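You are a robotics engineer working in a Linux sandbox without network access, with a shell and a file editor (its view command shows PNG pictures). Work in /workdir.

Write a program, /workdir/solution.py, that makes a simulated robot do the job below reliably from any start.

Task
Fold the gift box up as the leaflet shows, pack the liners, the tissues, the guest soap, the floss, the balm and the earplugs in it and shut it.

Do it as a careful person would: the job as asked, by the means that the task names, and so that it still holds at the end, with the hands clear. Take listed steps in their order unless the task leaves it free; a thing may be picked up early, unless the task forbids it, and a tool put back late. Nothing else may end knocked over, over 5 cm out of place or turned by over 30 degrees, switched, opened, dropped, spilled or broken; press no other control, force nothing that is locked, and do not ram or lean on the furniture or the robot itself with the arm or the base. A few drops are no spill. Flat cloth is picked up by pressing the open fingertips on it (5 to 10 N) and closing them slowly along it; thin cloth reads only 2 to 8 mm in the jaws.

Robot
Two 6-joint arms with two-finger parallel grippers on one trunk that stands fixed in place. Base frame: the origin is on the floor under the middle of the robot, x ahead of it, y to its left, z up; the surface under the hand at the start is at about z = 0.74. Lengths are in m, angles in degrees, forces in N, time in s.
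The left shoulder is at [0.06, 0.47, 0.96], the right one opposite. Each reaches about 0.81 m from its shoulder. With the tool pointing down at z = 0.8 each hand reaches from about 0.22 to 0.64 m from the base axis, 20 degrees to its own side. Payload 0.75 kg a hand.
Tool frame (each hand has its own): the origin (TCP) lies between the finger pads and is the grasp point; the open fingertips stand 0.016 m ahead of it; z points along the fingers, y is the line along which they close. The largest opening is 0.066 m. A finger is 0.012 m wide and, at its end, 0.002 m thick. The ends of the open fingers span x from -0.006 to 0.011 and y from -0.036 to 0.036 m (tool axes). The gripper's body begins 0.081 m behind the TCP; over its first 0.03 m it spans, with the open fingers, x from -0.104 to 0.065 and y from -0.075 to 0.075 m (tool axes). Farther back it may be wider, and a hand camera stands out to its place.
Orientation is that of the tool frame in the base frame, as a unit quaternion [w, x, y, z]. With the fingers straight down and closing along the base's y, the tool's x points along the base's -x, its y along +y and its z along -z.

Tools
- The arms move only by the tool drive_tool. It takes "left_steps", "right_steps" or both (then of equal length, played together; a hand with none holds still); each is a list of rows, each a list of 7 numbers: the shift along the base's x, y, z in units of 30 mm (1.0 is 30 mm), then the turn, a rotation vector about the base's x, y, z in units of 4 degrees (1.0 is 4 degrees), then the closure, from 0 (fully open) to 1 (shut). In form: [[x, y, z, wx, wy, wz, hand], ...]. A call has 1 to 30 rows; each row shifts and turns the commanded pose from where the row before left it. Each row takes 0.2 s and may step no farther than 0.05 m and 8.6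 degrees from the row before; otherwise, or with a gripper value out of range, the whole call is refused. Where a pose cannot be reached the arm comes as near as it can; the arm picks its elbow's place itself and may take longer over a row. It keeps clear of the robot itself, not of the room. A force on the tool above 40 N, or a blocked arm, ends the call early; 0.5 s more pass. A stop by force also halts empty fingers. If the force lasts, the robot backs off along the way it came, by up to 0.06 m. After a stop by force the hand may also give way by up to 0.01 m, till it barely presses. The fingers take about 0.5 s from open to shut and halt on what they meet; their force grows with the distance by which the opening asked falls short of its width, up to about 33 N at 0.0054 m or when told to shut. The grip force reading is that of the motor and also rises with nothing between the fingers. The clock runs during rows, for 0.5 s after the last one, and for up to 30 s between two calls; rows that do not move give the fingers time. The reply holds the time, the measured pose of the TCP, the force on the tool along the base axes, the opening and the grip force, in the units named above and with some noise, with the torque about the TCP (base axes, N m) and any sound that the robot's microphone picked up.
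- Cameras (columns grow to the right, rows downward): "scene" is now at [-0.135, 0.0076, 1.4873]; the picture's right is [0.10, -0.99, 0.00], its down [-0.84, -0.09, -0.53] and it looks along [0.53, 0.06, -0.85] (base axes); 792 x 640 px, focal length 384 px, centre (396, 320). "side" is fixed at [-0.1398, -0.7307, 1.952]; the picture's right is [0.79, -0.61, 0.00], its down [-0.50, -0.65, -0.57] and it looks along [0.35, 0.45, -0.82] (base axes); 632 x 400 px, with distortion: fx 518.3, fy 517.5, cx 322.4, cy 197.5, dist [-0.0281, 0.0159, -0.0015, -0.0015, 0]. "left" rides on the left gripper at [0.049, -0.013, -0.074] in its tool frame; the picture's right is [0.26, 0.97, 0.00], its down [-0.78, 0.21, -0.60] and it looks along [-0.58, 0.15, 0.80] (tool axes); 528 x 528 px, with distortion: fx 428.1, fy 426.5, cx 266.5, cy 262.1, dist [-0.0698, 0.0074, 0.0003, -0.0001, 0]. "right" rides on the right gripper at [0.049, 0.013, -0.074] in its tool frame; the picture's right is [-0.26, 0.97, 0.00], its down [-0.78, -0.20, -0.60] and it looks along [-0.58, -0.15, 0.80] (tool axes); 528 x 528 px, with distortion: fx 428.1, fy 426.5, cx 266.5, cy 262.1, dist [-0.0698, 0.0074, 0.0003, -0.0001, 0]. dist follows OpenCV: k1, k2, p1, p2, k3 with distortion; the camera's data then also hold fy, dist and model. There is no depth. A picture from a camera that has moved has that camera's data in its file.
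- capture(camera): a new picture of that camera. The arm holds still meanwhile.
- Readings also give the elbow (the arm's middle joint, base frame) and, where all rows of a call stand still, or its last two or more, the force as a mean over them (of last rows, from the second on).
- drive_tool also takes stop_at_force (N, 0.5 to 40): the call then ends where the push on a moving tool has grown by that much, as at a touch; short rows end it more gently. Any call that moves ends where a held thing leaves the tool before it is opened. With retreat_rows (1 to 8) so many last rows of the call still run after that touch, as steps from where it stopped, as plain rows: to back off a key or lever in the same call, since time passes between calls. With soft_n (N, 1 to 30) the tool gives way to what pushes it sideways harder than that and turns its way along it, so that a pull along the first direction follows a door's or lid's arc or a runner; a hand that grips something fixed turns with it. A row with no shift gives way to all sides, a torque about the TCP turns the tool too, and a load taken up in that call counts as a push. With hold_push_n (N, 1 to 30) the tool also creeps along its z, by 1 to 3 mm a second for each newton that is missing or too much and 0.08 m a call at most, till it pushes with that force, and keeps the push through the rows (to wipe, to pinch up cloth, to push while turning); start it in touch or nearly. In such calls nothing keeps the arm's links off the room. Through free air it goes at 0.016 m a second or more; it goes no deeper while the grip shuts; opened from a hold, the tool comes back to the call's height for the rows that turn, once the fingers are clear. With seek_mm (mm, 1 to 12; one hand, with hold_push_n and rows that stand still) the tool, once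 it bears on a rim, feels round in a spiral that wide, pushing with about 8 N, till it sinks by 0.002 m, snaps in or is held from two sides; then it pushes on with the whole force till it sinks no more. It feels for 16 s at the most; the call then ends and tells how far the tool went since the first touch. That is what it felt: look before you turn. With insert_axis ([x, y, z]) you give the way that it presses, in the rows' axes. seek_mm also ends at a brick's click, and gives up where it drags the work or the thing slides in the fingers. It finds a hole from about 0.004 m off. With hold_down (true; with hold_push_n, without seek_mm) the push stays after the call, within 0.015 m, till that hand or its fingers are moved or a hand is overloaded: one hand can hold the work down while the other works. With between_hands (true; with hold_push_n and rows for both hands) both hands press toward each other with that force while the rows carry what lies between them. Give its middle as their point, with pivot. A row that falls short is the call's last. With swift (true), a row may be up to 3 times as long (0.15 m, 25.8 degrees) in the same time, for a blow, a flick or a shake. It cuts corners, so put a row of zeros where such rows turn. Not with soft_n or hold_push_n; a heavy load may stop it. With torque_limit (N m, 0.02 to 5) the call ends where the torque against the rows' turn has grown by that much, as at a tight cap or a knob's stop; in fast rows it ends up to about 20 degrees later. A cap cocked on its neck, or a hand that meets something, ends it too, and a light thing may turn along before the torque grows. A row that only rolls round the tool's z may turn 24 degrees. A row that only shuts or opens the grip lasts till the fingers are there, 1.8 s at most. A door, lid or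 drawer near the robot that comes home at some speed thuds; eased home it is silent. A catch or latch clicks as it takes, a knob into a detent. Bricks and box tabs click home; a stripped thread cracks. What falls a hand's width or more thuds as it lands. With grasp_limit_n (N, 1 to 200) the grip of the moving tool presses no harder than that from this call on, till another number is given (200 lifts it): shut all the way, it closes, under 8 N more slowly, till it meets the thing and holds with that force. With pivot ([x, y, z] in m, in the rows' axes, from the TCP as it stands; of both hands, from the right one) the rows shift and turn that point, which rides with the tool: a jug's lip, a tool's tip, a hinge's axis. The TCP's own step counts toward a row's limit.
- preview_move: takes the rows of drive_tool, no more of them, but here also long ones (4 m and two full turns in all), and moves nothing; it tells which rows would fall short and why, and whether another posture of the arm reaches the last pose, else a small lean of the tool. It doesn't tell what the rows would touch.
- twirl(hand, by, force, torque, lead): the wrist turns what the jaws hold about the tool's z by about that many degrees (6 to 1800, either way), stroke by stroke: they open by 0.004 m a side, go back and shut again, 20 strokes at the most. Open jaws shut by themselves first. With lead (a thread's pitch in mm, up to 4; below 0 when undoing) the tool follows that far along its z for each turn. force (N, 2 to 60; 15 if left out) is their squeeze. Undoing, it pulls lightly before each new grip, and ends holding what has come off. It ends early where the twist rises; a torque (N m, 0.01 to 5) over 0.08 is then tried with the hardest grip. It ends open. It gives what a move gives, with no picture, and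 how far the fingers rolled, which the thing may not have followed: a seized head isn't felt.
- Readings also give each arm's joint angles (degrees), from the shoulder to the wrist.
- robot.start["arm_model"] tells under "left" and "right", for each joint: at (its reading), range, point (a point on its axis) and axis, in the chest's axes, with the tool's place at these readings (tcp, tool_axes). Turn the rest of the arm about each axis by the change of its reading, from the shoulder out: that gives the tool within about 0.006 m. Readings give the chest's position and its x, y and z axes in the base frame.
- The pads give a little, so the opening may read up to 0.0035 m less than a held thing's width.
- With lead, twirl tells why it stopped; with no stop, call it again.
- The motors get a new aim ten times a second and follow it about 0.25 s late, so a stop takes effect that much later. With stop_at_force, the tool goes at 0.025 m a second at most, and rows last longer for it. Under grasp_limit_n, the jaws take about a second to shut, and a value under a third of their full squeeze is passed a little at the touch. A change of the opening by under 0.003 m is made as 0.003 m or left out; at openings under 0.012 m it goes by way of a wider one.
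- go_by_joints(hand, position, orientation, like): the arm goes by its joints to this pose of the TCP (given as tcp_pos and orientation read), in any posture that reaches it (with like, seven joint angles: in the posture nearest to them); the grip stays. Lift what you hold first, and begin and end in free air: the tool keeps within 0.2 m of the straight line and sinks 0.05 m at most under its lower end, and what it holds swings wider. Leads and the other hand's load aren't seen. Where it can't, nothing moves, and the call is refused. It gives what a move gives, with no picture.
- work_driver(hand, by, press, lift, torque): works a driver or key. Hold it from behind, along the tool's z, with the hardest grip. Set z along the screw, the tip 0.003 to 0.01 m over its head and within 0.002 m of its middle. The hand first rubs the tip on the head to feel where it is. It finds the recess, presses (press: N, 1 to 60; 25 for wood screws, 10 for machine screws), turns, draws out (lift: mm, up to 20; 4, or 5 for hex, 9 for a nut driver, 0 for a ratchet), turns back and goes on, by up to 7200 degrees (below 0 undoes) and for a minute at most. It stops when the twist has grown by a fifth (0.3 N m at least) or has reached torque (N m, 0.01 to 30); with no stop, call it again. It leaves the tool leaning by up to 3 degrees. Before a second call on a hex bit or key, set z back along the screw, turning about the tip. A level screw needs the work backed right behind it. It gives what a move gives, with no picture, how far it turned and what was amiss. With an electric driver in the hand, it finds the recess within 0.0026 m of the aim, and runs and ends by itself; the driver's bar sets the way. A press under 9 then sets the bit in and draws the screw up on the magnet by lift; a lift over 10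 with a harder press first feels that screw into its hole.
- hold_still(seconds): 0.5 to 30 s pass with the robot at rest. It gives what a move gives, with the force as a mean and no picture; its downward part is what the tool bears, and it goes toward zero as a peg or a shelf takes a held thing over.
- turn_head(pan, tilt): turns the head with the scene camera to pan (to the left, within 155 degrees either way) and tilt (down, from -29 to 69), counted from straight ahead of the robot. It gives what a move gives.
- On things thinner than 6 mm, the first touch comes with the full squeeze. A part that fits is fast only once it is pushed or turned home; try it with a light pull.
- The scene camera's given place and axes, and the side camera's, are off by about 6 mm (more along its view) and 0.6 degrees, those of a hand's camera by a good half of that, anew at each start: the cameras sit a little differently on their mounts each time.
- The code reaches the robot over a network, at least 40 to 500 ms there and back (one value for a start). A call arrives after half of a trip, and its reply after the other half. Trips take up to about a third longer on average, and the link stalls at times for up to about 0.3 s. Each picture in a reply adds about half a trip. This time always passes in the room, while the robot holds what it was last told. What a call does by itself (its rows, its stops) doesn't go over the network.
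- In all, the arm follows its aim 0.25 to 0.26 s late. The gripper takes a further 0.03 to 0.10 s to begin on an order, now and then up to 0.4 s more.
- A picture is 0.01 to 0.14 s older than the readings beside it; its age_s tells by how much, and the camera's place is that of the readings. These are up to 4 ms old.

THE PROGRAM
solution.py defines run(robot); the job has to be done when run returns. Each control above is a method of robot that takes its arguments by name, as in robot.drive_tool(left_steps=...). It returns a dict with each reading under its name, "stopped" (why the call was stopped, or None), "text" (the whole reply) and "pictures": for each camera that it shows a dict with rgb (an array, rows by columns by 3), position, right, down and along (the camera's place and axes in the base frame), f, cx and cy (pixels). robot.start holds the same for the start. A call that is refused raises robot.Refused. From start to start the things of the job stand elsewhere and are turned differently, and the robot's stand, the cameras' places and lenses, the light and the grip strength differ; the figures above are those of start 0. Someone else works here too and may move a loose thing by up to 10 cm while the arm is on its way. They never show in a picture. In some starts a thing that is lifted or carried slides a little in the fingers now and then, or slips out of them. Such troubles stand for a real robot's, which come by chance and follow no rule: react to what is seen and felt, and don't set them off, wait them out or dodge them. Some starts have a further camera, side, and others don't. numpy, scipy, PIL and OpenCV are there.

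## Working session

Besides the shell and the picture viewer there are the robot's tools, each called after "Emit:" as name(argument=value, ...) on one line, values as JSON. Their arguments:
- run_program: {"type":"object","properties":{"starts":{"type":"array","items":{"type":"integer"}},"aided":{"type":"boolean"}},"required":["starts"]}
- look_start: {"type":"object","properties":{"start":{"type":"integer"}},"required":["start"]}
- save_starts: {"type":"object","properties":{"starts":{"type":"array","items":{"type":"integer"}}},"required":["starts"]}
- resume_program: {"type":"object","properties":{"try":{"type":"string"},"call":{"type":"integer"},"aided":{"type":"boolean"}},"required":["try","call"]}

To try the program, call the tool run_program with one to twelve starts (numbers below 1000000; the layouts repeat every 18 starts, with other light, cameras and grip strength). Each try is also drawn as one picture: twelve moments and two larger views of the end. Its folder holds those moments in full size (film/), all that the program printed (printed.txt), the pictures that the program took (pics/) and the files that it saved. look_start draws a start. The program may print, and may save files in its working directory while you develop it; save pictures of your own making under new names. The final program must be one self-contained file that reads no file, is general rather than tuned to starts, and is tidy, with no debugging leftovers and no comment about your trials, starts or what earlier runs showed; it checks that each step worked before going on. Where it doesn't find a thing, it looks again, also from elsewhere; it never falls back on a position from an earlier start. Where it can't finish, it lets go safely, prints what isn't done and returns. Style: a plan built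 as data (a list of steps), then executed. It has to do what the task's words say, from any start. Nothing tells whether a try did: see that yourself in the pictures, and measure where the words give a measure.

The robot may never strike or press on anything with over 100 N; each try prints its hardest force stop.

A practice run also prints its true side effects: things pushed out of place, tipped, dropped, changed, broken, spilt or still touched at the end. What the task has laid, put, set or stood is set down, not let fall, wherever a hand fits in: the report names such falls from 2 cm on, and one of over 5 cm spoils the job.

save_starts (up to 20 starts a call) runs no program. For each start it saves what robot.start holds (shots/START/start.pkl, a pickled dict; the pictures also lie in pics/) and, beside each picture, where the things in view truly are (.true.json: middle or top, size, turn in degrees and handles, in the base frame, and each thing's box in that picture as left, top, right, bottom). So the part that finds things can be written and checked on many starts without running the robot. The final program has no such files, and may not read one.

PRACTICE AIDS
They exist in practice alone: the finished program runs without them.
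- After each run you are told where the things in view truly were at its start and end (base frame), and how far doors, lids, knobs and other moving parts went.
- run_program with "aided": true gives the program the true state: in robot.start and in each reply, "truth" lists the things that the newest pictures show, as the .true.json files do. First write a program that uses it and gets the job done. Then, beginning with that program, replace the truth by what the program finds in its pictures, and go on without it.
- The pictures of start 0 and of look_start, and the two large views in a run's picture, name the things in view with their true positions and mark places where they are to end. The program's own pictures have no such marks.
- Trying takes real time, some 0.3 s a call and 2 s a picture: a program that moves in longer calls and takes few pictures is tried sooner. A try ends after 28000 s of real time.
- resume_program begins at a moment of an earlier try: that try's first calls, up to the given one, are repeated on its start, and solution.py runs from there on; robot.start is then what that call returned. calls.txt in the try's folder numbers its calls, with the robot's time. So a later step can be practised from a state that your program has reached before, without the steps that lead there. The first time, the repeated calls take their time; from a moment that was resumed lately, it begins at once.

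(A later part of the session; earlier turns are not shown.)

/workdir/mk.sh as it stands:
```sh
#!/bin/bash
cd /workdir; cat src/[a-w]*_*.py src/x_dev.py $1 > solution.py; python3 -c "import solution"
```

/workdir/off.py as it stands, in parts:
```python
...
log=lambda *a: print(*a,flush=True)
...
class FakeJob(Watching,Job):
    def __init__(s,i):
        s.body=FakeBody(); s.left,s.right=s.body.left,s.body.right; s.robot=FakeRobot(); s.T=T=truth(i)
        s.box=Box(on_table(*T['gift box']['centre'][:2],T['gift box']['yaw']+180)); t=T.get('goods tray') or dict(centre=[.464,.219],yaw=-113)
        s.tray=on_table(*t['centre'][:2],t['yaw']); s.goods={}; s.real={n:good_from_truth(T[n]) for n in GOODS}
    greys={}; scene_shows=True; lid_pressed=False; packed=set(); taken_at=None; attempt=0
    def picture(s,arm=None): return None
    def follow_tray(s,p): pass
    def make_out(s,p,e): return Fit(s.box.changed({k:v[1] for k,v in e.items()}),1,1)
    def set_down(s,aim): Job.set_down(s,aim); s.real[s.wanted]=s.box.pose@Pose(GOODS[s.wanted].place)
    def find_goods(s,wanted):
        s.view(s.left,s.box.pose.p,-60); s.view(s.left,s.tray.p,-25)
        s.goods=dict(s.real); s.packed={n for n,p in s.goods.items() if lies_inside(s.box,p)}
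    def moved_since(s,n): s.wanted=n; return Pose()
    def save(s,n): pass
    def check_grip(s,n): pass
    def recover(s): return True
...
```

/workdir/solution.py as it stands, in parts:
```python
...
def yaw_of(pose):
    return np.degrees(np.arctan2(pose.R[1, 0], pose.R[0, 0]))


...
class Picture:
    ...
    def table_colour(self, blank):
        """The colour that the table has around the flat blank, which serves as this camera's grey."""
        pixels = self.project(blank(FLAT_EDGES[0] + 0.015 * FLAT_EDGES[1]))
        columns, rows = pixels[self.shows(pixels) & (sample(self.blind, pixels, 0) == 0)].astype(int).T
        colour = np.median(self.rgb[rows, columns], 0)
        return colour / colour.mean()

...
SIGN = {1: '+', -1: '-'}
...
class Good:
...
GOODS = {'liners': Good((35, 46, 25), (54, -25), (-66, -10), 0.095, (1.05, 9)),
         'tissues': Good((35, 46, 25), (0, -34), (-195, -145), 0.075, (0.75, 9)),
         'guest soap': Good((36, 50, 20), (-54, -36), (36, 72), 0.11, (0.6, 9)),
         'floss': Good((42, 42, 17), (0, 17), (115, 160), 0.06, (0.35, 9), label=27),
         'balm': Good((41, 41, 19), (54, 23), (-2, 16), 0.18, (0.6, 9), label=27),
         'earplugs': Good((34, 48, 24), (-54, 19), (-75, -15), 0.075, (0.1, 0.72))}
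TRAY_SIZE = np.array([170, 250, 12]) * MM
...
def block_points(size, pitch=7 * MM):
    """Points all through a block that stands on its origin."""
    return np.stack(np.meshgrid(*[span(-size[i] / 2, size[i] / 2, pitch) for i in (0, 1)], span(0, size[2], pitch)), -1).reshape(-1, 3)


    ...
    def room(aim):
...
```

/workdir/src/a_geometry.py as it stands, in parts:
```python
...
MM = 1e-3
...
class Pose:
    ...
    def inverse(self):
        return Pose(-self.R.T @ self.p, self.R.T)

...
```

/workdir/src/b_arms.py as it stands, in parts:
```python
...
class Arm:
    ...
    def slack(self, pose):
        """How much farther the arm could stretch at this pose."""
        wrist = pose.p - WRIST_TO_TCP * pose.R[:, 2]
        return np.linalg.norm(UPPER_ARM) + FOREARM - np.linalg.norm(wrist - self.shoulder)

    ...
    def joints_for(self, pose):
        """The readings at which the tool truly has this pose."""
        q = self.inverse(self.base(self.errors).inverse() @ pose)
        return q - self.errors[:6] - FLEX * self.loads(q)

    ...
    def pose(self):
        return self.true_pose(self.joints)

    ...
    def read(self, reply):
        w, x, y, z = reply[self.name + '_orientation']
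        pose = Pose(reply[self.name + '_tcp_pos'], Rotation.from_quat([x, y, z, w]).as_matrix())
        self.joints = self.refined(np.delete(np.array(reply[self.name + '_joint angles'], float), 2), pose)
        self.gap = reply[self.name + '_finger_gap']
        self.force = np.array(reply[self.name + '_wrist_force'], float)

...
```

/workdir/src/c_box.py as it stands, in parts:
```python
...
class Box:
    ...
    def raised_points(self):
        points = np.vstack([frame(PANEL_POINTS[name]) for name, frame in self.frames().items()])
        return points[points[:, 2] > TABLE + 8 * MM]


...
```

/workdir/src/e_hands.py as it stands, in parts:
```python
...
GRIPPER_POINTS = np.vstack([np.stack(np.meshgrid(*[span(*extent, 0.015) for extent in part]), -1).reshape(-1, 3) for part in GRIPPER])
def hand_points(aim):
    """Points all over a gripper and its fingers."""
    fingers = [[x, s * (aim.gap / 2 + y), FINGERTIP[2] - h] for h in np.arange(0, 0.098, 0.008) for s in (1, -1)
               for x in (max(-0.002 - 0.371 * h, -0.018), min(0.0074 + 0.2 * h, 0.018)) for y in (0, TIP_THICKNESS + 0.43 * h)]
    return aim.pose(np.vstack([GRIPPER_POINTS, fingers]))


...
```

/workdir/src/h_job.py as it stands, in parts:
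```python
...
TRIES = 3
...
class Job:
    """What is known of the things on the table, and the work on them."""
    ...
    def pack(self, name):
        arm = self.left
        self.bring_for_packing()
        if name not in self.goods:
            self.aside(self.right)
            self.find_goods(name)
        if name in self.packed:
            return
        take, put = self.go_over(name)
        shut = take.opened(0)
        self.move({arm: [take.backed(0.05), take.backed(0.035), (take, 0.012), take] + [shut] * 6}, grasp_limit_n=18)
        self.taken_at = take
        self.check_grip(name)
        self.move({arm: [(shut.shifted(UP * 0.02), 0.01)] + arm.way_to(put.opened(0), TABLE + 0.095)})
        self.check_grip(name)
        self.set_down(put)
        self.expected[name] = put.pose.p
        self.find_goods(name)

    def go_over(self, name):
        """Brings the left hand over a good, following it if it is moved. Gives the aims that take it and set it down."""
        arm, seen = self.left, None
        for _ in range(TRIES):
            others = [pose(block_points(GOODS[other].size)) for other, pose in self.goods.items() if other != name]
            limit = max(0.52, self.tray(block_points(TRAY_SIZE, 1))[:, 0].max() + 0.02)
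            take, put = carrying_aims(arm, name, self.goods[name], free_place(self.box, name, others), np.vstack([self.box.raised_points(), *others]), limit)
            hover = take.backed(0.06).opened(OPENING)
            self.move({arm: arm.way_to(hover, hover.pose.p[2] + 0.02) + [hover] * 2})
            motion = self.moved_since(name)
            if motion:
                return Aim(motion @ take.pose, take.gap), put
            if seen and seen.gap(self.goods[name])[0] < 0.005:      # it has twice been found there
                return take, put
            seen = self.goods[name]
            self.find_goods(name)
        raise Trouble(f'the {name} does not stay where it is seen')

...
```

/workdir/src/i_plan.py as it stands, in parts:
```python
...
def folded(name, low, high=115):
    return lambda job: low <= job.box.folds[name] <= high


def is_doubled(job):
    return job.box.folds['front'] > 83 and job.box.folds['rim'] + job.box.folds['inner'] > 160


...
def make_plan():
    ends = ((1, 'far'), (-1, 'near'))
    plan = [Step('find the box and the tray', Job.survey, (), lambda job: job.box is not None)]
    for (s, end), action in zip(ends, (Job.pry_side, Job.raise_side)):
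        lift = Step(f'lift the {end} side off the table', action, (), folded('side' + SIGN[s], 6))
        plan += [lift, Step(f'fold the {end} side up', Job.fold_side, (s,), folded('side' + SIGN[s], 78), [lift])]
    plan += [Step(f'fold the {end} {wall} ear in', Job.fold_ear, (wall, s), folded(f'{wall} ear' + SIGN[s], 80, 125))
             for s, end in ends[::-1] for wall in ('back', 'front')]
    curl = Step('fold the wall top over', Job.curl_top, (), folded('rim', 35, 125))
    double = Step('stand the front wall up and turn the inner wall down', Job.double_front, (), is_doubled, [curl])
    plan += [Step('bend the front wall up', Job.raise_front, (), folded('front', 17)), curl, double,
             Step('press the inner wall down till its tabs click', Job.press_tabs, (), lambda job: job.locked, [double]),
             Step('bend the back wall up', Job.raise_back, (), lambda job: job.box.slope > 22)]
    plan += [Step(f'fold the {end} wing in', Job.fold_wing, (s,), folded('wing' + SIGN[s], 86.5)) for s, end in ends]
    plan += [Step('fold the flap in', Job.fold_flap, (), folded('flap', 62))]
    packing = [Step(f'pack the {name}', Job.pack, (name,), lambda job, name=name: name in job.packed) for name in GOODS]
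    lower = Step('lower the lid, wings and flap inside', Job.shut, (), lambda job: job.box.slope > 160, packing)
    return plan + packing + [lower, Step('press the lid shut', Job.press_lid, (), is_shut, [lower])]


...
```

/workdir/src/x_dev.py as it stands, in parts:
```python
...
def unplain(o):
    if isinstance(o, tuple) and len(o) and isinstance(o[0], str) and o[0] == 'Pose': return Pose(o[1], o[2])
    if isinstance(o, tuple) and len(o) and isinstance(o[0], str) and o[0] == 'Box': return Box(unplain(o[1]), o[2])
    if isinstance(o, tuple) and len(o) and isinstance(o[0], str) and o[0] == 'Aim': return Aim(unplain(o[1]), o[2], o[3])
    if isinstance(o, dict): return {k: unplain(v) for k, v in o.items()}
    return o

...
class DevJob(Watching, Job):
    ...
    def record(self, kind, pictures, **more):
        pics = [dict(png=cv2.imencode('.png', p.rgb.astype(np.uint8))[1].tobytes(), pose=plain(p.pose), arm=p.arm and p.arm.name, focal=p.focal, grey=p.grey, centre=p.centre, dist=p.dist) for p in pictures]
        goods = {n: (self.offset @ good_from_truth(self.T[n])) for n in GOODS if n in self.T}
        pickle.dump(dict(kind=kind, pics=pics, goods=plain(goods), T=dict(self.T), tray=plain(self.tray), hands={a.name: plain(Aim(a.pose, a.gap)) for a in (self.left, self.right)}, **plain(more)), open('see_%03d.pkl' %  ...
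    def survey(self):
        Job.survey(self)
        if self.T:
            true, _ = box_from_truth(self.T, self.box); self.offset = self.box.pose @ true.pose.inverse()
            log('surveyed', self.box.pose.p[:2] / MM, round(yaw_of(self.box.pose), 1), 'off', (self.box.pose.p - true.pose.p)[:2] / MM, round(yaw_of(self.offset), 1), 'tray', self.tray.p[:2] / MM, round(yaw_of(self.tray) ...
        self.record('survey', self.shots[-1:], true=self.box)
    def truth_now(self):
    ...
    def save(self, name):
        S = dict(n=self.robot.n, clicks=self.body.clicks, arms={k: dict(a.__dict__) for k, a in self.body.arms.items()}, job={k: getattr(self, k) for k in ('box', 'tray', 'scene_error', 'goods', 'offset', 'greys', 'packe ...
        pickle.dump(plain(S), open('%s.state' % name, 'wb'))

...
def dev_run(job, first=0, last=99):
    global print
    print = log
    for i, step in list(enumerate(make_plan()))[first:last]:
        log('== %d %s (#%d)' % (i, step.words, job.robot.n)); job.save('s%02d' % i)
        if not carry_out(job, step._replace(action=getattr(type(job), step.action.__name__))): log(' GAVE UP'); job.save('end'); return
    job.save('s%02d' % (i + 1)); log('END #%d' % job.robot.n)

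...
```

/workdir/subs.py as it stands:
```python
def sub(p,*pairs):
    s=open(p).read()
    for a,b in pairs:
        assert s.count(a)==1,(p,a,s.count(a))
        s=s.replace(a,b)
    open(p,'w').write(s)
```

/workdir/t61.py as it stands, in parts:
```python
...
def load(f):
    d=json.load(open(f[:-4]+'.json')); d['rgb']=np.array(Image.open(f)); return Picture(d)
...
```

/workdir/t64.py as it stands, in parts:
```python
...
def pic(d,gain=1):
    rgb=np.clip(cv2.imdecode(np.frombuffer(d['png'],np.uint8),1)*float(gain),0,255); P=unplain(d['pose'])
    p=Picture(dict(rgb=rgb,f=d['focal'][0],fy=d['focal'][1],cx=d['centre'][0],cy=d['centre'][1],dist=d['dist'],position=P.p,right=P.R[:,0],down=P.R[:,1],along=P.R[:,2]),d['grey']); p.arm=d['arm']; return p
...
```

```bash
cd /workdir; sed -i 's/    greys={}; scene_shows=True;/    expected={}; greys={}; scene_shows=True;/' off.py; python3 - <<'E'
s=open('off.py').read()
s=s.replace("    def save(s,n): pass",'''    def room(s,what,arm,aim):
        card=s.box.raised_points(); P=hand_points(aim); P=P[:len(GRIPPER_POINTS)] if what=='pinch' else P
        tray=cKDTree(s.tray(block_points(TRAY_SIZE*[1,1,2.3],.01))).query(P)[0].min()/MM
        if s.check and len(card): log('   ',what,arm.name[0],np.round(s.box.pose.inverse()(aim.pose.p)/MM),'lean %.0f roll %.0f'%(np.degrees(np.arccos(-aim.pose.R[2,2])),arm.joints_for(aim.pose)[5]),'room %.0f tray %.0f slack %.0f'%(cKDTree(card).query(P)[0].min()/MM,tray,arm.slack(aim.pose)/MM))
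    def press(s,arm,aim,*a): s.room('press',arm,aim); Job.press(s,arm,aim,*a)
    def pinch(s,arm,aim,*a): s.room('pinch',arm,aim); Job.pinch(s,arm,aim,*a)
    def save(s,n): pass''')
open('off.py','w').write(s)
E
python3 off.py 9 1 > /tmp/o9 2>&1 & for n in 4 17 2; do python3 off.py $n 13 > /tmp/o$n 2>&1 & done; wait; cut -c1-170 /tmp/o9; for n in 4 17 2; do grep -v " ok " /tmp/o$n | cut -c1-170; done
```

```text
######## layout 9
== 1 lift the far side off the table ok 241 rows 0.8s
    press l [-42. 106.  21.] lean 24 roll -0 room 134 tray 42 slack 51
== 2 fold the far side up ok 195 rows 0.9s
    pinch r [102.  -5.  43.] lean 10 roll 109 room 52 tray 171 slack 184
    press l [-130.   52.   21.] lean 33 roll -27 room 166 tray 74 slack 23
== 3 lift the near side off the table ok 256 rows 1.0s
    press l [ 35. 109.  20.] lean 40 roll -0 room 50 tray 5 slack 26
== 4 fold the near side up ok 197 rows 1.1s
    pinch r [102.  -5.  43.] lean 10 roll 107 room 52 tray 184 slack 107
    press l [ 28. 108.  21.] lean 30 roll -25 room 46 tray 15 slack 20
== 5 fold the near back ear in ok 229 rows 1.2s
    press l [ 74. 174.  20.] lean 40 roll -82 room 47 tray 2 slack 26
== 6 fold the near front ear in ok 168 rows 1.0s
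    pinch r [102.  -5.  43.] lean 10 roll 109 room 52 tray 168 slack 134
    press l [-30. 106.  21.] lean 22 roll -41 room 26 tray 29 slack 23
== 7 fold the far back ear in ok 227 rows 1.1s
    press l [-73. 173.  21.] lean 36 roll -65 room 85 tray 6 slack 148
== 8 fold the far front ear in ok 192 rows 0.9s
    press l [ -3. 118.  18.] lean 36 roll 142 room 36 tray 4 slack 67
== 9 bend the front wall up ok 180 rows 0.8s
== 10 fold the wall top over ok 104 rows 0.3s
    pinch r [102.  -5.  43.] lean 10 roll 109 room 52 tray 165 slack 149
    press r [ -0. -55.  19.] lean 28 roll 57 room 9 tray 179 slack 309
   CLOSE hands/deck [ 18  51 100] at [30 30  0] of 33 in double_front
   CLOSE hands/deck [ 18  51 100] at [0 0 0] of 6 in double_front/leave_walls
   CLOSE hands/deck [ 17  55 100] at [1 0 0] of 2 in double_front/leave_walls/see/lift
== 11 stand the front wall up and turn the inner wall down ok 270 rows 0.7s
== 12 press the inner wall down till its tabs click ok 0 rows 0.0s
    pinch r [102.  -5.  43.] lean 10 roll 128 room 52 tray 124 slack 160
== 13 bend the back wall up ok 284 rows 0.9s
    press l [-27.  10.  18.] lean 30 roll 133 room 14 tray 10 slack 21
== 14 fold the far wing in ok 284 rows 1.6s
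    press l [-27.  10.  18.] lean 30 roll 133 room 14 tray 10 slack 21
== 15 fold the near wing in ok 235 rows 1.5s
    pinch l [-102.   17.   41.] lean 35 roll 130 room 38 tray 20 slack 79
== 16 fold the flap in ok 168 rows 0.5s
    pinch r [102.  -5.  43.] lean 10 roll 119 room 44 tray 112 slack 75
== 17 pack the liners ok 251 rows 1.1s
== 18 pack the tissues ok 111 rows 0.8s
== 19 pack the guest soap ok 76 rows 0.7s
== 20 pack the floss ok 93 rows 0.9s
== 21 pack the balm ok 105 rows 2.0s
== 22 pack the earplugs ok 63 rows 0.3s
    pinch l [-3. 72. 46.] lean 20 roll 78 room 30 tray 71 slack 39
== 23 lower the lid, wings and flap inside ok 203 rows 0.3s
    press l [ 0. 67. 71.] lean 8 roll -29 room 2 tray 52 slack 29
== 24 press the lid shut ok 21 rows 0.0s
rows 4153 calls 267 time 1070.9
######## layout 4
    pinch r [102.  -5.  43.] lean 10 roll 131 room 52 tray 217 slack 149
    press l [-15.  10.  19.] lean 28 roll 135 room 17 tray 76 slack 20
    press l [-15.  10.  19.] lean 28 roll 135 room 17 tray 76 slack 20
    pinch l [-102.   17.   41.] lean 35 roll 128 room 38 tray 83 slack 88
    pinch r [102.  -5.  43.] lean 10 roll 120 room 44 tray 196 slack 69
    pinch l [-3. 72. 46.] lean 20 roll 79 room 30 tray 121 slack 62
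    press l [ 0. 67. 71.] lean 8 roll -30 room 2 tray 124 slack 51
rows 4133 calls 266 time 1066.0
######## layout 17
    pinch r [102.  -5.  43.] lean 10 roll 128 room 52 tray 139 slack 160
    press l [-27.  10.  18.] lean 30 roll 133 room 14 tray 9 slack 23
    press l [-27.  10.  18.] lean 30 roll 133 room 14 tray 9 slack 23
    pinch l [-102.   17.   41.] lean 35 roll 130 room 38 tray 20 slack 81
    pinch r [102.  -5.  43.] lean 10 roll 120 room 44 tray 128 slack 74
    pinch l [-3. 72. 46.] lean 20 roll 78 room 30 tray 84 slack 41
    press l [ 0. 67. 71.] lean 8 roll -29 room 2 tray 40 slack 31
rows 4153 calls 265 time 1069.1
######## layout 2
    pinch r [102.  -5.  43.] lean 10 roll 128 room 52 tray 146 slack 160
    press l [-15.  10.  19.] lean 28 roll 135 room 17 tray 13 slack 20
    press l [-15.  10.  19.] lean 28 roll 135 room 17 tray 13 slack 20
    pinch l [-102.   17.   41.] lean 35 roll 128 room 38 tray 32 slack 88
    pinch r [102.  -5.  43.] lean 10 roll 120 room 44 tray 117 slack 69
    pinch l [-3. 72. 46.] lean 20 roll 79 room 30 tray 91 slack 62
    press l [ 0. 67. 71.] lean 8 roll -30 room 2 tray 39 slack 50
rows 4065 calls 266 time 1052.4
```

```bash
cd /workdir; ls -l --time-style=full-iso runs/121_start*/{log.txt,film.png,s01.state,calls.txt} | cut -c30-140; ls -l --time-style=full-iso runs/121_start119/film | cut -c30-120 | tail -4; ls -l --time-style=full-iso runs/117_start*/{log.txt,film.png} | cut -c30-140; du -sh runs/121_start119; nproc
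```

```text
679 1970-01-01 00:00:00.000000000 +0000 runs/121_start109/calls.txt
086 1970-01-01 00:00:00.000000000 +0000 runs/121_start109/film.png
796 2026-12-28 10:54:17.505473590 +0000 runs/121_start109/log.txt
727 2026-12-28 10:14:39.052008834 +0000 runs/121_start109/s01.state
500 1970-01-01 00:00:00.000000000 +0000 runs/121_start119/calls.txt
244 1970-01-01 00:00:00.000000000 +0000 runs/121_start119/film.png
863 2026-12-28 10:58:13.401483539 +0000 runs/121_start119/log.txt
727 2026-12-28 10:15:48.428568715 +0000 runs/121_start119/s01.state
525 1970-01-01 00:00:00.000000000 +0000 runs/121_start135/calls.txt
080 1970-01-01 00:00:00.000000000 +0000 runs/121_start135/film.png
989 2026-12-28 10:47:01.354619216 +0000 runs/121_start135/log.txt
616 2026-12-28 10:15:27.085184070 +0000 runs/121_start135/s01.state
738 1970-01-01 00:00:00.000000000 +0000 runs/121_start22/calls.txt
776 1970-01-01 00:00:00.000000000 +0000 runs/121_start22/film.png
336 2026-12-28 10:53:16.807599340 +0000 runs/121_start22/log.txt
616 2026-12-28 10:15:40.423910970 +0000 runs/121_start22/s01.state
81 1970-01-01 00:00:00.000000000 +0000 08_1123s.png
29 1970-01-01 00:00:00.000000000 +0000 09_1187s.png
51 1970-01-01 00:00:00.000000000 +0000 10_1273s.png
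16 1970-01-01 00:00:00.000000000 +0000 11_1318s.png
851 1970-01-01 00:00:00.000000000 +0000 runs/117_start19/film.png
638 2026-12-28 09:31:39.556568986 +0000 runs/117_start19/log.txt
944 1970-01-01 00:00:00.000000000 +0000 runs/117_start22/film.png
277 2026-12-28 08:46:01.273148976 +0000 runs/117_start22/log.txt
303 1970-01-01 00:00:00.000000000 +0000 runs/117_start25/film.png
550 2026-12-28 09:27:10.564670258 +0000 runs/117_start25/log.txt
242 1970-01-01 00:00:00.000000000 +0000 runs/117_start28/film.png
788 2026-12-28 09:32:57.339096590 +0000 runs/117_start28/log.txt
131M	runs/121_start119
2
```

```bash
cd /workdir; cat > /tmp/e.py <<'E'
from subs import sub
sub('src/h_job.py',
('''        if name in self.packed:
            return
        take, put = self.go_over(name)
        shut''','''        aims = self.go_over(name)
        if not aims:
            return
        take, put = aims
        shut'''),
('''Gives the aims that take it and set it down."""
        arm, seen = self.left, None
        for _ in range(TRIES):
''','''
        Gives the aims that take it and set it down, or None if it turns out to lie in the box."""
        arm, seen = self.left, None
        for _ in range(TRIES):
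            if name in self.packed:
                return None
'''),
("following it if it is moved. \n","following it if it is moved.\n"))
sub('src/i_plan.py',
('''def is_doubled(job):''','''def wing_stands(name):
    """A wing that keeps springing back may stand a little short of square."""
    return lambda job: 86.5 - job.attempt <= job.box.folds[name] <= 115


def is_doubled(job):'''),
("folded('wing' + SIGN[s], 86.5))","wing_stands('wing' + SIGN[s]))"))
sub('src/x_dev.py',
("        self.record('survey'","        else: log('surveyed', self.box.pose.p[:2] / MM, round(yaw_of(self.box.pose), 1), 'tray', self.tray.p[:2] / MM, round(yaw_of(self.tray)), 'scene', self.scene_shows, self.greys)\n        self.record('survey'"),
("'packed', 'scene_shows')","'packed', 'scene_shows', 'expected')"))
E
python3 /tmp/e.py; cat > exp.py <<'E'
class Quiet(DevJob):
    def check_grip(self, name):
        if abs(self.left.gap - GOODS[name].size[0]) > .003: log('  grip %.1f' % (self.left.gap / MM))
        DevJob.check_grip(self, name)
def run(robot): dev_run(Quiet(robot))
E
./mk.sh exp.py; python3 -m pyflakes solution.py 2>&1 | head; python3 off.py 12,15 17 | grep -v " ok \|pinch\|press"; grep -n "def go_over" -A12 src/h_job.py; cat > t75.py <<'E'
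exec(open('t64.py').read().split("if __name__")[0])
for run in sys.argv[1:]:
    fs=[pickle.load(open(f,'rb')) for f in sorted(glob.glob(f'runs/{run}/see_*.pkl'))[:2]]
    r=fs[1]
    print(run,[(d['arm'],np.round(d['grey'].astype(float),2).tolist(),np.round(pic(d).table_colour(unplain(r['fit']).pose).astype(float),2).tolist()) for d in r['pics']])
E
python3 t75.py 121_start109 121_start22 121_start119 121_start135 117_start19 117_start25
```

```text
python3.13: No module named pyflakes
######## layout 12
rows 4088 calls 264 time 1055.2
######## layout 15
rows 4127 calls 267 time 1065.7
450:    def go_over(self, name):
451-        """Brings the left hand over a good, following it if it is moved.
452-        Gives the aims that take it and set it down, or None if it turns out to lie in the box."""
453-        arm, seen = self.left, None
454-        for _ in range(TRIES):
455-            if name in self.packed:
456-                return None
457-            others = [pose(block_points(GOODS[other].size)) for other, pose in self.goods.items() if other != name]
458-            limit = max(0.52, self.tray(block_points(TRAY_SIZE, 1))[:, 0].max() + 0.02)
459-            take, put = carrying_aims(arm, name, self.goods[name], free_place(self.box, name, others), np.vstack([self.box.raised_points(), *others]), limit)
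460-            hover = take.backed(0.06).opened(OPENING)
461-            self.move({arm: arm.way_to(hover, hover.pose.p[2] + 0.02) + [hover] * 2})
462-            motion = self.moved_since(name)
121_start109 [(None, [0.97, 1.03, 1.0], [0.96, 1.04, 1.01]), ('left', [1.0, 1.0, 1.0], [0.89, 1.03, 1.08]), ('right', [0.96, 1.02, 1.02], [0.98, 0.99, 1.03])]
121_start22 [('left', [1.02, 1.0, 0.98], [1.01, 1.02, 0.98]), ('right', [1.05, 0.96, 1.0], [1.03, 0.98, 0.99])]
121_start119 [(None, [1.04, 1.01, 0.94], [1.04, 1.01, 0.94]), ('left', [0.98, 1.02, 0.99], [0.98, 1.02, 0.99]), ('right', [1.04, 0.98, 0.98], [0.99, 1.0, 1.0])]
121_start135 [('left', [1.02, 1.02, 0.96], [1.02, 1.02, 0.96]), ('right', [1.02, 1.01, 0.97], [1.01, 1.01, 0.98])]
117_start19 [(None, [0.97, 1.02, 1.01], [0.96, 1.02, 1.01]), ('left', [0.99, 1.01, 1.0], [1.01, 1.0, 0.99]), ('right', [0.99, 1.0, 1.01], [1.0, 1.0, 1.0])]
117_start25 [(None, [0.99, 1.01, 1.0], [0.99, 1.01, 1.0]), ('left', [1.01, 0.99, 1.01], [0.99, 1.0, 1.01]), ('right', [1.01, 1.0, 0.99], [1.02, 0.99, 0.99])]
```

Emit:
run_program(starts=[207,210,212,213])

```text
start 207: the program ran to its end; ended at 966 s after 357 calls; force stops 0; side effects: none; picture: runs/122_start207/film.png
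truly, at the start (base frame, m): gift box middle [0.34, -0.287, 0.741], turned -166.0 degrees; liners middle [0.429, 0.173, 0.757], turned -105.0 degrees; gift box inside top [0.34, -0.289, 0.743], turned -166.0 degrees; tissues middle [0.333, 0.118, 0.757], turned -101.0 degrees; guest soap middle [0.353, 0.193, 0.754], turned -109.0 degrees; floss middle [0.389, 0.023, 0.752], turned 160.0 degrees; balm middle [0.409, 0.098, 0.753], turned 175.0 degrees; earplugs middle [0.313, 0.043, 0.756], turned -103.0 degrees; goods tray middle [0.371, 0.108, 0.746], turned 165.0 degrees; gift box wall top middle [0.308, -0.161, 0.741], turned to -0.0 degrees (shut 90.0, open 0.0); gift box inner wall middle [0.301, -0.134, 0.741], turned to -0.0 degrees (shut 90.0, open 0.0); gift box front wall middle [0.315, -0.189, 0.741], turned to -0.0 degrees (shut 90.0, open 0.0); gift box left front ear middle [0.437, -0.157, 0.741], turned to -0.0 degrees (shut 90.0, open 0.0); gift box left side middle [0.462, -0.256, 0.741], turned to 0.0 degrees (shut 90.0, open 0.0); gift box right side middle [0.217, -0.318, 0.741], turned to 0.0 degrees (shut 90.0, open 0.0); gift box back wall middle [0.365, -0.386, 0.741], turned to -0.0 degrees (shut 90.0, open 0.0)
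truly, at the end (base frame, m): gift box middle [0.327, -0.137, 0.741], turned -179.0 degrees; liners middle [0.428, 0.176, 0.757], turned -105.0 degrees; gift box inside top [0.327, -0.138, 0.743], turned -179.0 degrees; tissues middle [0.333, 0.12, 0.757], turned -101.0 degrees; guest soap middle [0.353, 0.196, 0.754], turned -109.0 degrees; floss middle [0.388, 0.025, 0.752], turned 160.0 degrees; balm middle [0.408, 0.1, 0.753], turned 175.0 degrees; earplugs middle [0.312, 0.045, 0.756], turned -103.0 degrees; gift box lid flap middle [0.33, -0.388, 0.838], turned to 74.4 degrees (shut 90.0, open 0.0); gift box left lid wing middle [0.427, -0.319, 0.809], turned to 88.0 degrees (shut 90.0, open 0.0); gift box wall top middle [0.326, -0.063, 0.792], turned to 81.8 degrees (shut 90.0, open 0.0); gift box right front ear middle [0.254, -0.064, 0.767], turned to 89.6 degrees (shut 90.0, open 0.0); gift box front wall middle [0.326, -0.06, 0.767], turned to 89.5 degrees (shut 90.0, open 0.0); gift box lid middle [0.329, -0.325, 0.79], turned to -1.5 degrees (shut 90.0, open 0.0); gift box inner wall middle [0.326, -0.067, 0.768], turned to 97.3 degrees (shut 90.0, open 0.0); goods tray middle [0.37, 0.11, 0.746], turned 165.0 degrees
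truly, parts that move: gift box wall top turns from 90 (shut) to 0 (open) degrees: -0 at the start, -0.3 to 115.8 on the way, 81.8 at the end; gift box inner wall turns from 90 (shut) to 0 (open) degrees: -0 at the start, -0 to 109 on the way, 97.3 at the end; gift box front wall turns from 90 (shut) to 0 (open) degrees: -0 at the start, -1.3 to 90.5 on the way, 89.5 at the end; gift box left front ear turns from 90 (shut) to 0 (open) degrees: -0 at the start, -67.5 to 102.8 on the way, 89.6 at the end; gift box left side turns from 90 (shut) to 0 (open) degrees: 0 at the start, 0 to 159.4 on the way, 90.2 at the end; gift box right side turns from 90 (shut) to 0 (open) degrees: 0 at the start, -0.1 to 149.7 on the way, 89.9 at the end; gift box back wall turns from 90 (shut) to 0 (open) degrees: -0 at the start, -2.9 to 88.4 on the way, 24.3 at the end; gift box lid turns from 90 (shut) to 0 (open) degrees: 0 at the start, -5.2 to 11.6 on the way, -1.5 at the end

start 210: the program ran to its end; ended at 1180 s after 411 calls; force stops 0; side effects: none; picture: runs/122_start210/film.png
truly, at the start (base frame, m): gift box middle [0.392, -0.092, 0.741], turned 175.0 degrees; liners middle [0.408, 0.285, 0.757], turned -23.0 degrees; gift box inside top [0.392, -0.093, 0.743], turned 175.0 degrees; tissues middle [0.449, 0.183, 0.757], turned -19.0 degrees; guest soap middle [0.377, 0.213, 0.754], turned -27.0 degrees; floss middle [0.551, 0.225, 0.752], turned -118.0 degrees; balm middle [0.48, 0.255, 0.753], turned -103.0 degrees; earplugs middle [0.521, 0.153, 0.756], turned -21.0 degrees; gift box front wall middle [0.401, 0.01, 0.741], turned to -0.0 degrees (shut 90.0, open 0.0); gift box right side middle [0.266, -0.08, 0.741], turned to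 0.0 degrees (shut 90.0, open 0.0); gift box wall top middle [0.404, 0.038, 0.741], turned to -0.0 degrees (shut 90.0, open 0.0); gift box right front ear middle [0.275, 0.022, 0.741], turned to -0.0 degrees (shut 90.0, open 0.0); gift box inner wall middle [0.406, 0.066, 0.741], turned to -0.0 degrees (shut 90.0, open 0.0); gift box back wall middle [0.383, -0.193, 0.741], turned to -0.0 degrees (shut 90.0, open 0.0); gift box right back ear middle [0.257, -0.181, 0.741], turned to 0.0 degrees (shut 90.0, open 0.0); gift box left side middle [0.518, -0.103, 0.741], turned to 0.0 degrees (shut 90.0, open 0.0)
truly, at the end (base frame, m): gift box middle [0.323, -0.096, 0.741], turned 179.0 degrees; liners middle [0.377, -0.117, 0.756], turned 88.0 degrees; gift box inside top [0.323, -0.097, 0.743], turned 179.0 degrees; tissues middle [0.322, -0.128, 0.756], turned -94.0 degrees; guest soap middle [0.266, -0.128, 0.753], turned 89.0 degrees; floss middle [0.322, -0.074, 0.751], turned -92.0 degrees; balm middle [0.378, -0.055, 0.752], turned -160.0 degrees; earplugs middle [0.267, -0.07, 0.755], turned -92.0 degrees; gift box left back ear middle [0.394, -0.171, 0.767], turned to 89.4 degrees (shut 90.0, open 0.0); gift box wall top middle [0.324, -0.022, 0.792], turned to 83.1 degrees (shut 90.0, open 0.0); gift box back wall middle [0.321, -0.173, 0.767], turned to 87.5 degrees (shut 90.0, open 0.0); gift box right front ear middle [0.252, -0.021, 0.767], turned to 89.6 degrees (shut 90.0, open 0.0); gift box lid middle [0.322, -0.103, 0.792], turned to 92.5 degrees (shut 90.0, open 0.0); gift box front wall middle [0.324, -0.019, 0.767], turned to 89.5 degrees (shut 90.0, open 0.0); gift box lid flap middle [0.324, -0.03, 0.771], turned to 87.2 degrees (shut 90.0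, open 0.0); gift box inner wall middle [0.324, -0.026, 0.768], turned to 96.0 degrees (shut 90.0, open 0.0)
truly, parts that move: gift box front wall turns from 90 (shut) to 0 (open) degrees: -0 at the start, -0.3 to 90.5 on the way, 89.5 at the end; gift box right side turns from 90 (shut) to 0 (open) degrees: 0 at the start, -0.1 to 147.3 on the way, 89.5 at the end; gift box wall top turns from 90 (shut) to 0 (open) degrees: -0 at the start, -0.3 to 114.3 on the way, 83.1 at the end; gift box right front ear turns from 90 (shut) to 0 (open) degrees: -0 at the start, -26.8 to 109.3 on the way, 89.6 at the end; gift box inner wall turns from 90 (shut) to 0 (open) degrees: -0 at the start, -0 to 110.9 on the way, 96 at the end; gift box back wall turns from 90 (shut) to 0 (open) degrees: -0 at the start, -1.6 to 90.5 on the way, 87.5 at the end; gift box right back ear turns from 90 (shut) to 0 (open) degrees: 0 at the start, -27.2 to 107 on the way, 90 at the end; gift box left side turns from 90 (shut) to 0 (open) degrees: 0 at the start, 0 to 157.7 on the way, 89.9 at the end

start 212: the program ran to its end; ended at 1275 s after 447 calls; force stops 0; side effects: none; picture: runs/122_start212/film.png
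truly, at the start (base frame, m): gift box middle [0.327, -0.191, 0.741], turned 180.0 degrees; liners middle [0.383, 0.245, 0.757], turned -65.0 degrees; gift box inside top [0.327, -0.193, 0.743], turned 180.0 degrees; tissues middle [0.345, 0.142, 0.757], turned -61.0 degrees; guest soap middle [0.312, 0.213, 0.754], turned -69.0 degrees; floss middle [0.449, 0.104, 0.752], turned -160.0 degrees; balm middle [0.416, 0.175, 0.753], turned -145.0 degrees; earplugs middle [0.378, 0.071, 0.756], turned -63.0 degrees; gift box front wall middle [0.328, -0.089, 0.741], turned to -0.0 degrees (shut 90.0, open 0.0); gift box wall top middle [0.328, -0.061, 0.741], turned to -0.0 degrees (shut 90.0, open 0.0); gift box inner wall middle [0.328, -0.033, 0.741], turned to -0.0 degrees (shut 90.0, open 0.0); gift box left front ear middle [0.454, -0.089, 0.741], turned to -0.0 degrees (shut 90.0, open 0.0); gift box left side middle [0.454, -0.192, 0.741], turned to 0.0 degrees (shut 90.0, open 0.0); gift box right front ear middle [0.201, -0.088, 0.741], turned to -0.0 degrees (shut 90.0, open 0.0); gift box right side middle [0.201, -0.19, 0.741], turned to 0.0 degrees (shut 90.0, open 0.0); gift box back wall middle [0.327, -0.293, 0.741], turned to -0.0 degrees (shut 90.0, open 0.0)
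truly, at the end (base frame, m): gift box middle [0.318, -0.093, 0.741], turned -179.0 degrees; liners middle [0.375, -0.113, 0.756], turned 88.0 degrees; gift box inside top [0.318, -0.095, 0.743], turned -179.0 degrees; tissues middle [0.318, -0.128, 0.756], turned -95.0 degrees; guest soap middle [0.261, -0.126, 0.753], turned 93.0 degrees; floss middle [0.315, -0.069, 0.751], turned -179.0 degrees; balm middle [0.369, -0.057, 0.752], turned 156.0 degrees; earplugs middle [0.26, -0.069, 0.755], turned 92.0 degrees; gift box wall top middle [0.317, -0.02, 0.792], turned to 82.2 degrees (shut 90.0, open 0.0); gift box left back ear middle [0.392, -0.166, 0.766], turned to 89.5 degrees (shut 90.0, open 0.0); gift box back wall middle [0.319, -0.171, 0.767], turned to 87.4 degrees (shut 90.0, open 0.0); gift box right front ear middle [0.245, -0.021, 0.767], turned to 89.6 degrees (shut 90.0, open 0.0); gift box front wall middle [0.317, -0.016, 0.767], turned to 89.5 degrees (shut 90.0, open 0.0); gift box lid flap middle [0.317, -0.028, 0.772], turned to 87.4 degrees (shut 90.0, open 0.0); gift box inner wall middle [0.317, -0.023, 0.768], turned to 96.9 degrees (shut 90.0, open 0.0); gift box lid middle [0.318, -0.1, 0.792], turned to 92.2 degrees (shut 90.0, open 0.0)
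truly, parts that move: gift box front wall turns from 90 (shut) to 0 (open) degrees: -0 at the start, -0.4 to 90.5 on the way, 89.5 at the end; gift box wall top turns from 90 (shut) to 0 (open) degrees: -0 at the start, -0.4 to 116.6 on the way, 82.2 at the end; gift box inner wall turns from 90 (shut) to 0 (open) degrees: -0 at the start, -0 to 109.3 on the way, 96.9 at the end; gift box left front ear turns from 90 (shut) to 0 (open) degrees: -0 at the start, -68.3 to 104.1 on the way, 89.6 at the end; gift box left side turns from 90 (shut) to 0 (open) degrees: 0 at the start, 0 to 159.5 on the way, 90.3 at the end; gift box right front ear turns from 90 (shut) to 0 (open) degrees: -0 at the start, -23.7 to 109.4 on the way, 89.6 at the end; gift box right side turns from 90 (shut) to 0 (open) degrees: 0 at the start, -0.1 to 146.3 on the way, 89.7 at the end; gift box back wall turns from 90 (shut) to 0 (open) degrees: -0 at the start, -1.6 to 90.5 on the way, 87.4 at the end

start 213: the program ran to its end; ended at 1245 s after 457 calls; force stops 0; side effects: none; picture: runs/122_start213/film.png
truly, at the start (base frame, m): gift box middle [0.412, -0.143, 0.741], turned 164.0 degrees; liners middle [0.508, 0.321, 0.757], turned -83.0 degrees; gift box inside top [0.412, -0.145, 0.743], turned 164.0 degrees; tissues middle [0.441, 0.234, 0.757], turned -79.0 degrees; guest soap middle [0.431, 0.311, 0.754], turned -87.0 degrees; floss middle [0.528, 0.166, 0.752], turned -178.0 degrees; balm middle [0.518, 0.244, 0.753], turned -163.0 degrees; earplugs middle [0.45, 0.157, 0.756], turned -81.0 degrees; goods tray middle [0.48, 0.239, 0.746], turned -173.0 degrees; gift box right front ear middle [0.319, -0.01, 0.741], turned to -0.0 degrees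 (shut 90.0, open 0.0); gift box right side middle [0.29, -0.109, 0.741], turned to 0.0 degrees (shut 90.0, open 0.0); gift box inner wall middle [0.455, 0.009, 0.741], turned to -0.0 degrees (shut 90.0, open 0.0); gift box wall top middle [0.448, -0.018, 0.741], turned to -0.0 degrees (shut 90.0, open 0.0); gift box right back ear middle [0.263, -0.206, 0.741], turned to 0.0 degrees (shut 90.0, open 0.0); gift box front wall middle [0.44, -0.045, 0.741], turned to -0.0 degrees (shut 90.0, open 0.0); gift box leaflet middle [0.719, 0.183, 0.873], turned -87.0 degrees
truly, at the end (base frame, m): gift box middle [0.323, -0.112, 0.741], turned 180.0 degrees; liners middle [0.378, -0.135, 0.756], turned 89.0 degrees; gift box inside top [0.323, -0.114, 0.743], turned 180.0 degrees; tissues middle [0.321, -0.142, 0.756], turned -93.0 degrees; guest soap middle [0.267, -0.143, 0.753], turned 92.0 degrees; floss middle [0.321, -0.09, 0.751], turned 90.0 degrees; balm middle [0.377, -0.089, 0.752], turned 5.0 degrees; earplugs middle [0.265, -0.083, 0.755], turned 90.0 degrees; gift box lid flap middle [0.323, -0.36, 0.845], turned to 74.5 degrees (shut 90.0, open 0.0); gift box wall top middle [0.323, -0.039, 0.792], turned to 81.1 degrees (shut 90.0, open 0.0); gift box right front ear middle [0.251, -0.039, 0.767], turned to 89.6 degrees (shut 90.0, open 0.0); gift box left lid wing middle [0.421, -0.294, 0.813], turned to 89.0 degrees (shut 90.0, open 0.0); gift box front wall middle [0.323, -0.036, 0.767], turned to 89.5 degrees (shut 90.0, open 0.0); gift box inner wall middle [0.323, -0.043, 0.768], turned to 98.0 degrees (shut 90.0, open 0.0); gift box lid middle [0.323, -0.299, 0.794], turned to -1.6 degrees (shut 90.0, open 0.0); gift box left front ear middle [0.396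, -0.039, 0.767], turned to 89.6 degrees (shut 90.0, open 0.0)
truly, parts that move: gift box right front ear turns from 90 (shut) to 0 (open) degrees: -0 at the start, -30.8 to 109 on the way, 89.6 at the end; gift box right side turns from 90 (shut) to 0 (open) degrees: 0 at the start, -0.1 to 148.9 on the way, 88.7 at the end; gift box inner wall turns from 90 (shut) to 0 (open) degrees: -0 at the start, -0 to 109.8 on the way, 98 at the end; gift box wall top turns from 90 (shut) to 0 (open) degrees: -0 at the start, -0.4 to 112.3 on the way, 81.1 at the end; gift box right back ear turns from 90 (shut) to 0 (open) degrees: 0 at the start, -31.3 to 106 on the way, 87.7 at the end; gift box front wall turns from 90 (shut) to 0 (open) degrees: -0 at the start, -0.3 to 90.4 on the way, 89.5 at the end; gift box lid flap turns from 90 (shut) to 0 (open) degrees: 0 at the start, -1.4 to 138.9 on the way, 74.5 at the end; gift box lid turns from 90 (shut) to 0 (open) degrees: 0 at the start, -2.5 to 11.8 on the way, -1.6 at the end
```

```bash
cd /workdir; for s in 207 213; do echo "#### $s"; sed -n '2p;/== 13/,$p' runs/122_start$s/log.txt | cut -c1-220; done; for s in 210 212; do echo "#### $s"; sed -n '/== 17/,$p' runs/122_start$s/log.txt | grep -v "^== \(1[89]\|2[012]\)" | cut -c1-220; done; grep -h -v "^==\|^  see\|^  goods" runs/122*/log.txt | cut -c1-200
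```

```text
#### 207
surveyed [ 337.3 -289.8] 13.8 tray [376. 104.] -15 scene True {'right': array([1., 1., 1.], dtype=float32), 'left': array([1., 1., 1.], dtype=float32), 'scene': array([1. , 1. , 0.9], dtype=float32)}
== 13 bend the back wall up (#230)
  see #241 t652 q0.98 400,-139,-0  fe+ 90 fe- 90
  see #255 t696 q0.97 398,-139,0  back 31 lid 3
== 14 fold the far wing in (#255)
  see #273 t764 q0.98 396,-136,-1  back 30 lid 0 wing+ 90
== 15 fold the near wing in (#273)
  see #289 t821 q0.97 394,-133,-0  back 26 lid 1 wing- 89
== 16 fold the flap in (#289)
  see #302 t862 q0.97 390,-133,-0  back 21 lid 2 flap 72
== 17 pack the liners (#302)
  see #313 t891 q0.95 325,-139,0 
  goods #319 t899 in 0
pack the liners: the liners cannot be reached
  see #324 t908 q0.97 325,-139,0 
  goods #330 t918 in 0
pack the liners: the liners cannot be reached
  see #335 t927 q0.96 325,-139,0 
  goods #341 t937 in 0
pack the liners: the liners cannot be reached
  see #346 t946 q0.96 325,-139,0 
  goods #352 t956 in 0
pack the liners: the liners cannot be reached
  see #357 t966 q0.96 325,-139,0 
 GAVE UP
#### 213
surveyed [ 416.6 -144.6] -16.0 tray [488. 240.] 6 scene True {'right': array([1. , 1. , 0.9], dtype=float32), 'left': array([1.1, 1. , 0.9], dtype=float32), 'scene': array([1.1, 1. , 0.9], dtype=float32)}
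== 13 bend the back wall up (#232)
  see #243 t689 q0.95 398,-123,-0  rim 81
  see #257 t735 q0.96 393,-126,-0  back 32 lid 3
== 14 fold the far wing in (#257)
   F#267 l[ 12 -16  27]
  see #275 t804 q0.97 392,-124,-1  back 30 lid -1 wing+ 91
== 15 fold the near wing in (#275)
  see #291 t862 q0.93 391,-121,-1  back 25 lid 0 wing- 88
== 16 fold the flap in (#291)
  see #304 t904 q0.93 392,-124,-1  back 21 lid 2 flap 72
== 17 pack the liners (#304)
  see #315 t933 q0.91 323,-107,-0 
  goods #321 t943 in 0
  goods #333 t975 in 1 [ 53. -22.]
== 18 pack the tissues (#333)
  goods #344 t998 in 2 [ -7. -30.]
== 19 pack the guest soap (#344)
  goods #356 t1030 in 3 [-55. -31.]
== 20 pack the floss (#356)
  goods #367 t1052 in 4 [-3. 21.]
== 21 pack the balm (#367)
  goods #379 t1084 in 5 [54. 21.]
== 22 pack the earplugs (#379)
  goods #391 t1115 in 5
  see #401 t1140 q0.86 328,-114,-0 
  goods #407 t1150 in 5
  NOT AT HOVER earplugs
  goods #417 t1168 in 5 MISSING earplugs
pack the earplugs: the earplugs is not to be seen
  see #422 t1178 q0.87 4s 328,-114,-0 
  goods #428 t1191 in 5
  NOT AT HOVER earplugs
  goods #438 t1208 in 5 MISSING earplugs
pack the earplugs: the earplugs is not to be seen
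  see #443 t1218 q0.87 3s 328,-114,-0 
  goods #452 t1235 in 5 MISSING earplugs
pack the earplugs: the earplugs is not to be seen
  see #457 t1244 q0.87 4s 328,-114,-0 
 GAVE UP
#### 210
== 17 pack the liners (#301)
  see #312 t942 q0.89 324,-110,-0 
  goods #318 t952 in 0
  goods #329 t981 in 1 [ 53. -21.]
  goods #340 t1004 in 2 [ -2. -33.]
  goods #351 t1033 in 3 [-56. -35.]
  goods #362 t1063 in 4 [-2. 16.]
  goods #373 t1087 in 5 [55. 37.]
  goods #384 t1111 in 6 [-57.  21.]
== 23 lower the lid, wings and flap inside (#384)
  see #388 t1119 q0.86 325,-110,-1 
  see #405 t1168 q0.87 3s 324,-97,-2  back 91 lid 87 flap 73 wing+ 84 wing- 92
== 24 press the lid shut (#405)
  see #411 t1179 q0.85 324,-94,-2  back 87 lid 98 flap 64
END #411
#### 212
== 17 pack the liners (#336)
  see #347 t1046 q0.93 323,-109,0 
  goods #353 t1056 in 0
  goods #364 t1085 in 1 [ 54. -21.]
  goods #375 t1107 in 2 [ -4. -33.]
  goods #387 t1137 in 3 [-58. -33.]
  goods #398 t1158 in 4 [-4. 20.]
  goods #409 t1180 in 5 [52. 30.]
  goods #420 t1210 in 6 [-58.  23.]
== 23 lower the lid, wings and flap inside (#420)
  see #424 t1218 q0.90 316,-108,0 
  see #441 t1266 q0.89 316,-94,-0  back 86 lid 92 flap 73 be+ 98 wing+ 92 be- 78 wing- 92
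== 24 press the lid shut (#441)
  see #447 t1275 q0.85 3s 316,-95,-0  back 87 lid 92 flap 85 be+ 84 be- 84
END #447
surveyed [ 337.3 -289.8] 13.8 tray [376. 104.] -15 scene True {'right': array([1., 1., 1.], dtype=float32), 'left': array([1., 1., 1.], dtype=float32), 'scene': array([1. , 1. , 0.9], dtype=float32)}
   #223 drive_tool: heard: click, click
pack the liners: the liners cannot be reached
pack the liners: the liners cannot be reached
pack the liners: the liners cannot be reached
pack the liners: the liners cannot be reached
 GAVE UP
surveyed [394.5 -91.6] -5.4 tray [472. 220.] 66 scene True {'right': array([1., 1., 1.], dtype=float32), 'left': array([0.9, 1. , 1.1], dtype=float32), 'scene': array([1., 1., 1.], dtype=float32)}
   #222 drive_tool: heard: click, click
END #411
surveyed [ 323.3 -194.3] -1.3 tray [384. 156.] 24 scene True {'right': array([1., 1., 1.], dtype=float32), 'left': array([1., 1., 1.], dtype=float32), 'scene': array([0.9, 1. , 1. ], dtype=float32)}
   #222 drive_tool: heard: click, click
END #447
surveyed [ 416.6 -144.6] -16.0 tray [488. 240.] 6 scene True {'right': array([1. , 1. , 0.9], dtype=float32), 'left': array([1.1, 1. , 0.9], dtype=float32), 'scene': array([1.1, 1. , 0.9], dtype=float
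   #216 drive_tool: stopped in row 30 (left hand): the held thing left the tool; the commanded pose is now the measured one
   #217 drive_tool: stopped in row 9 (left hand): the held thing left the tool; the commanded pose is now the measured one
   #223 drive_tool: heard: click, click
   F#267 l[ 12 -16  27]
  NOT AT HOVER earplugs
pack the earplugs: the earplugs is not to be seen
  NOT AT HOVER earplugs
pack the earplugs: the earplugs is not to be seen
pack the earplugs: the earplugs is not to be seen
 GAVE UP
```

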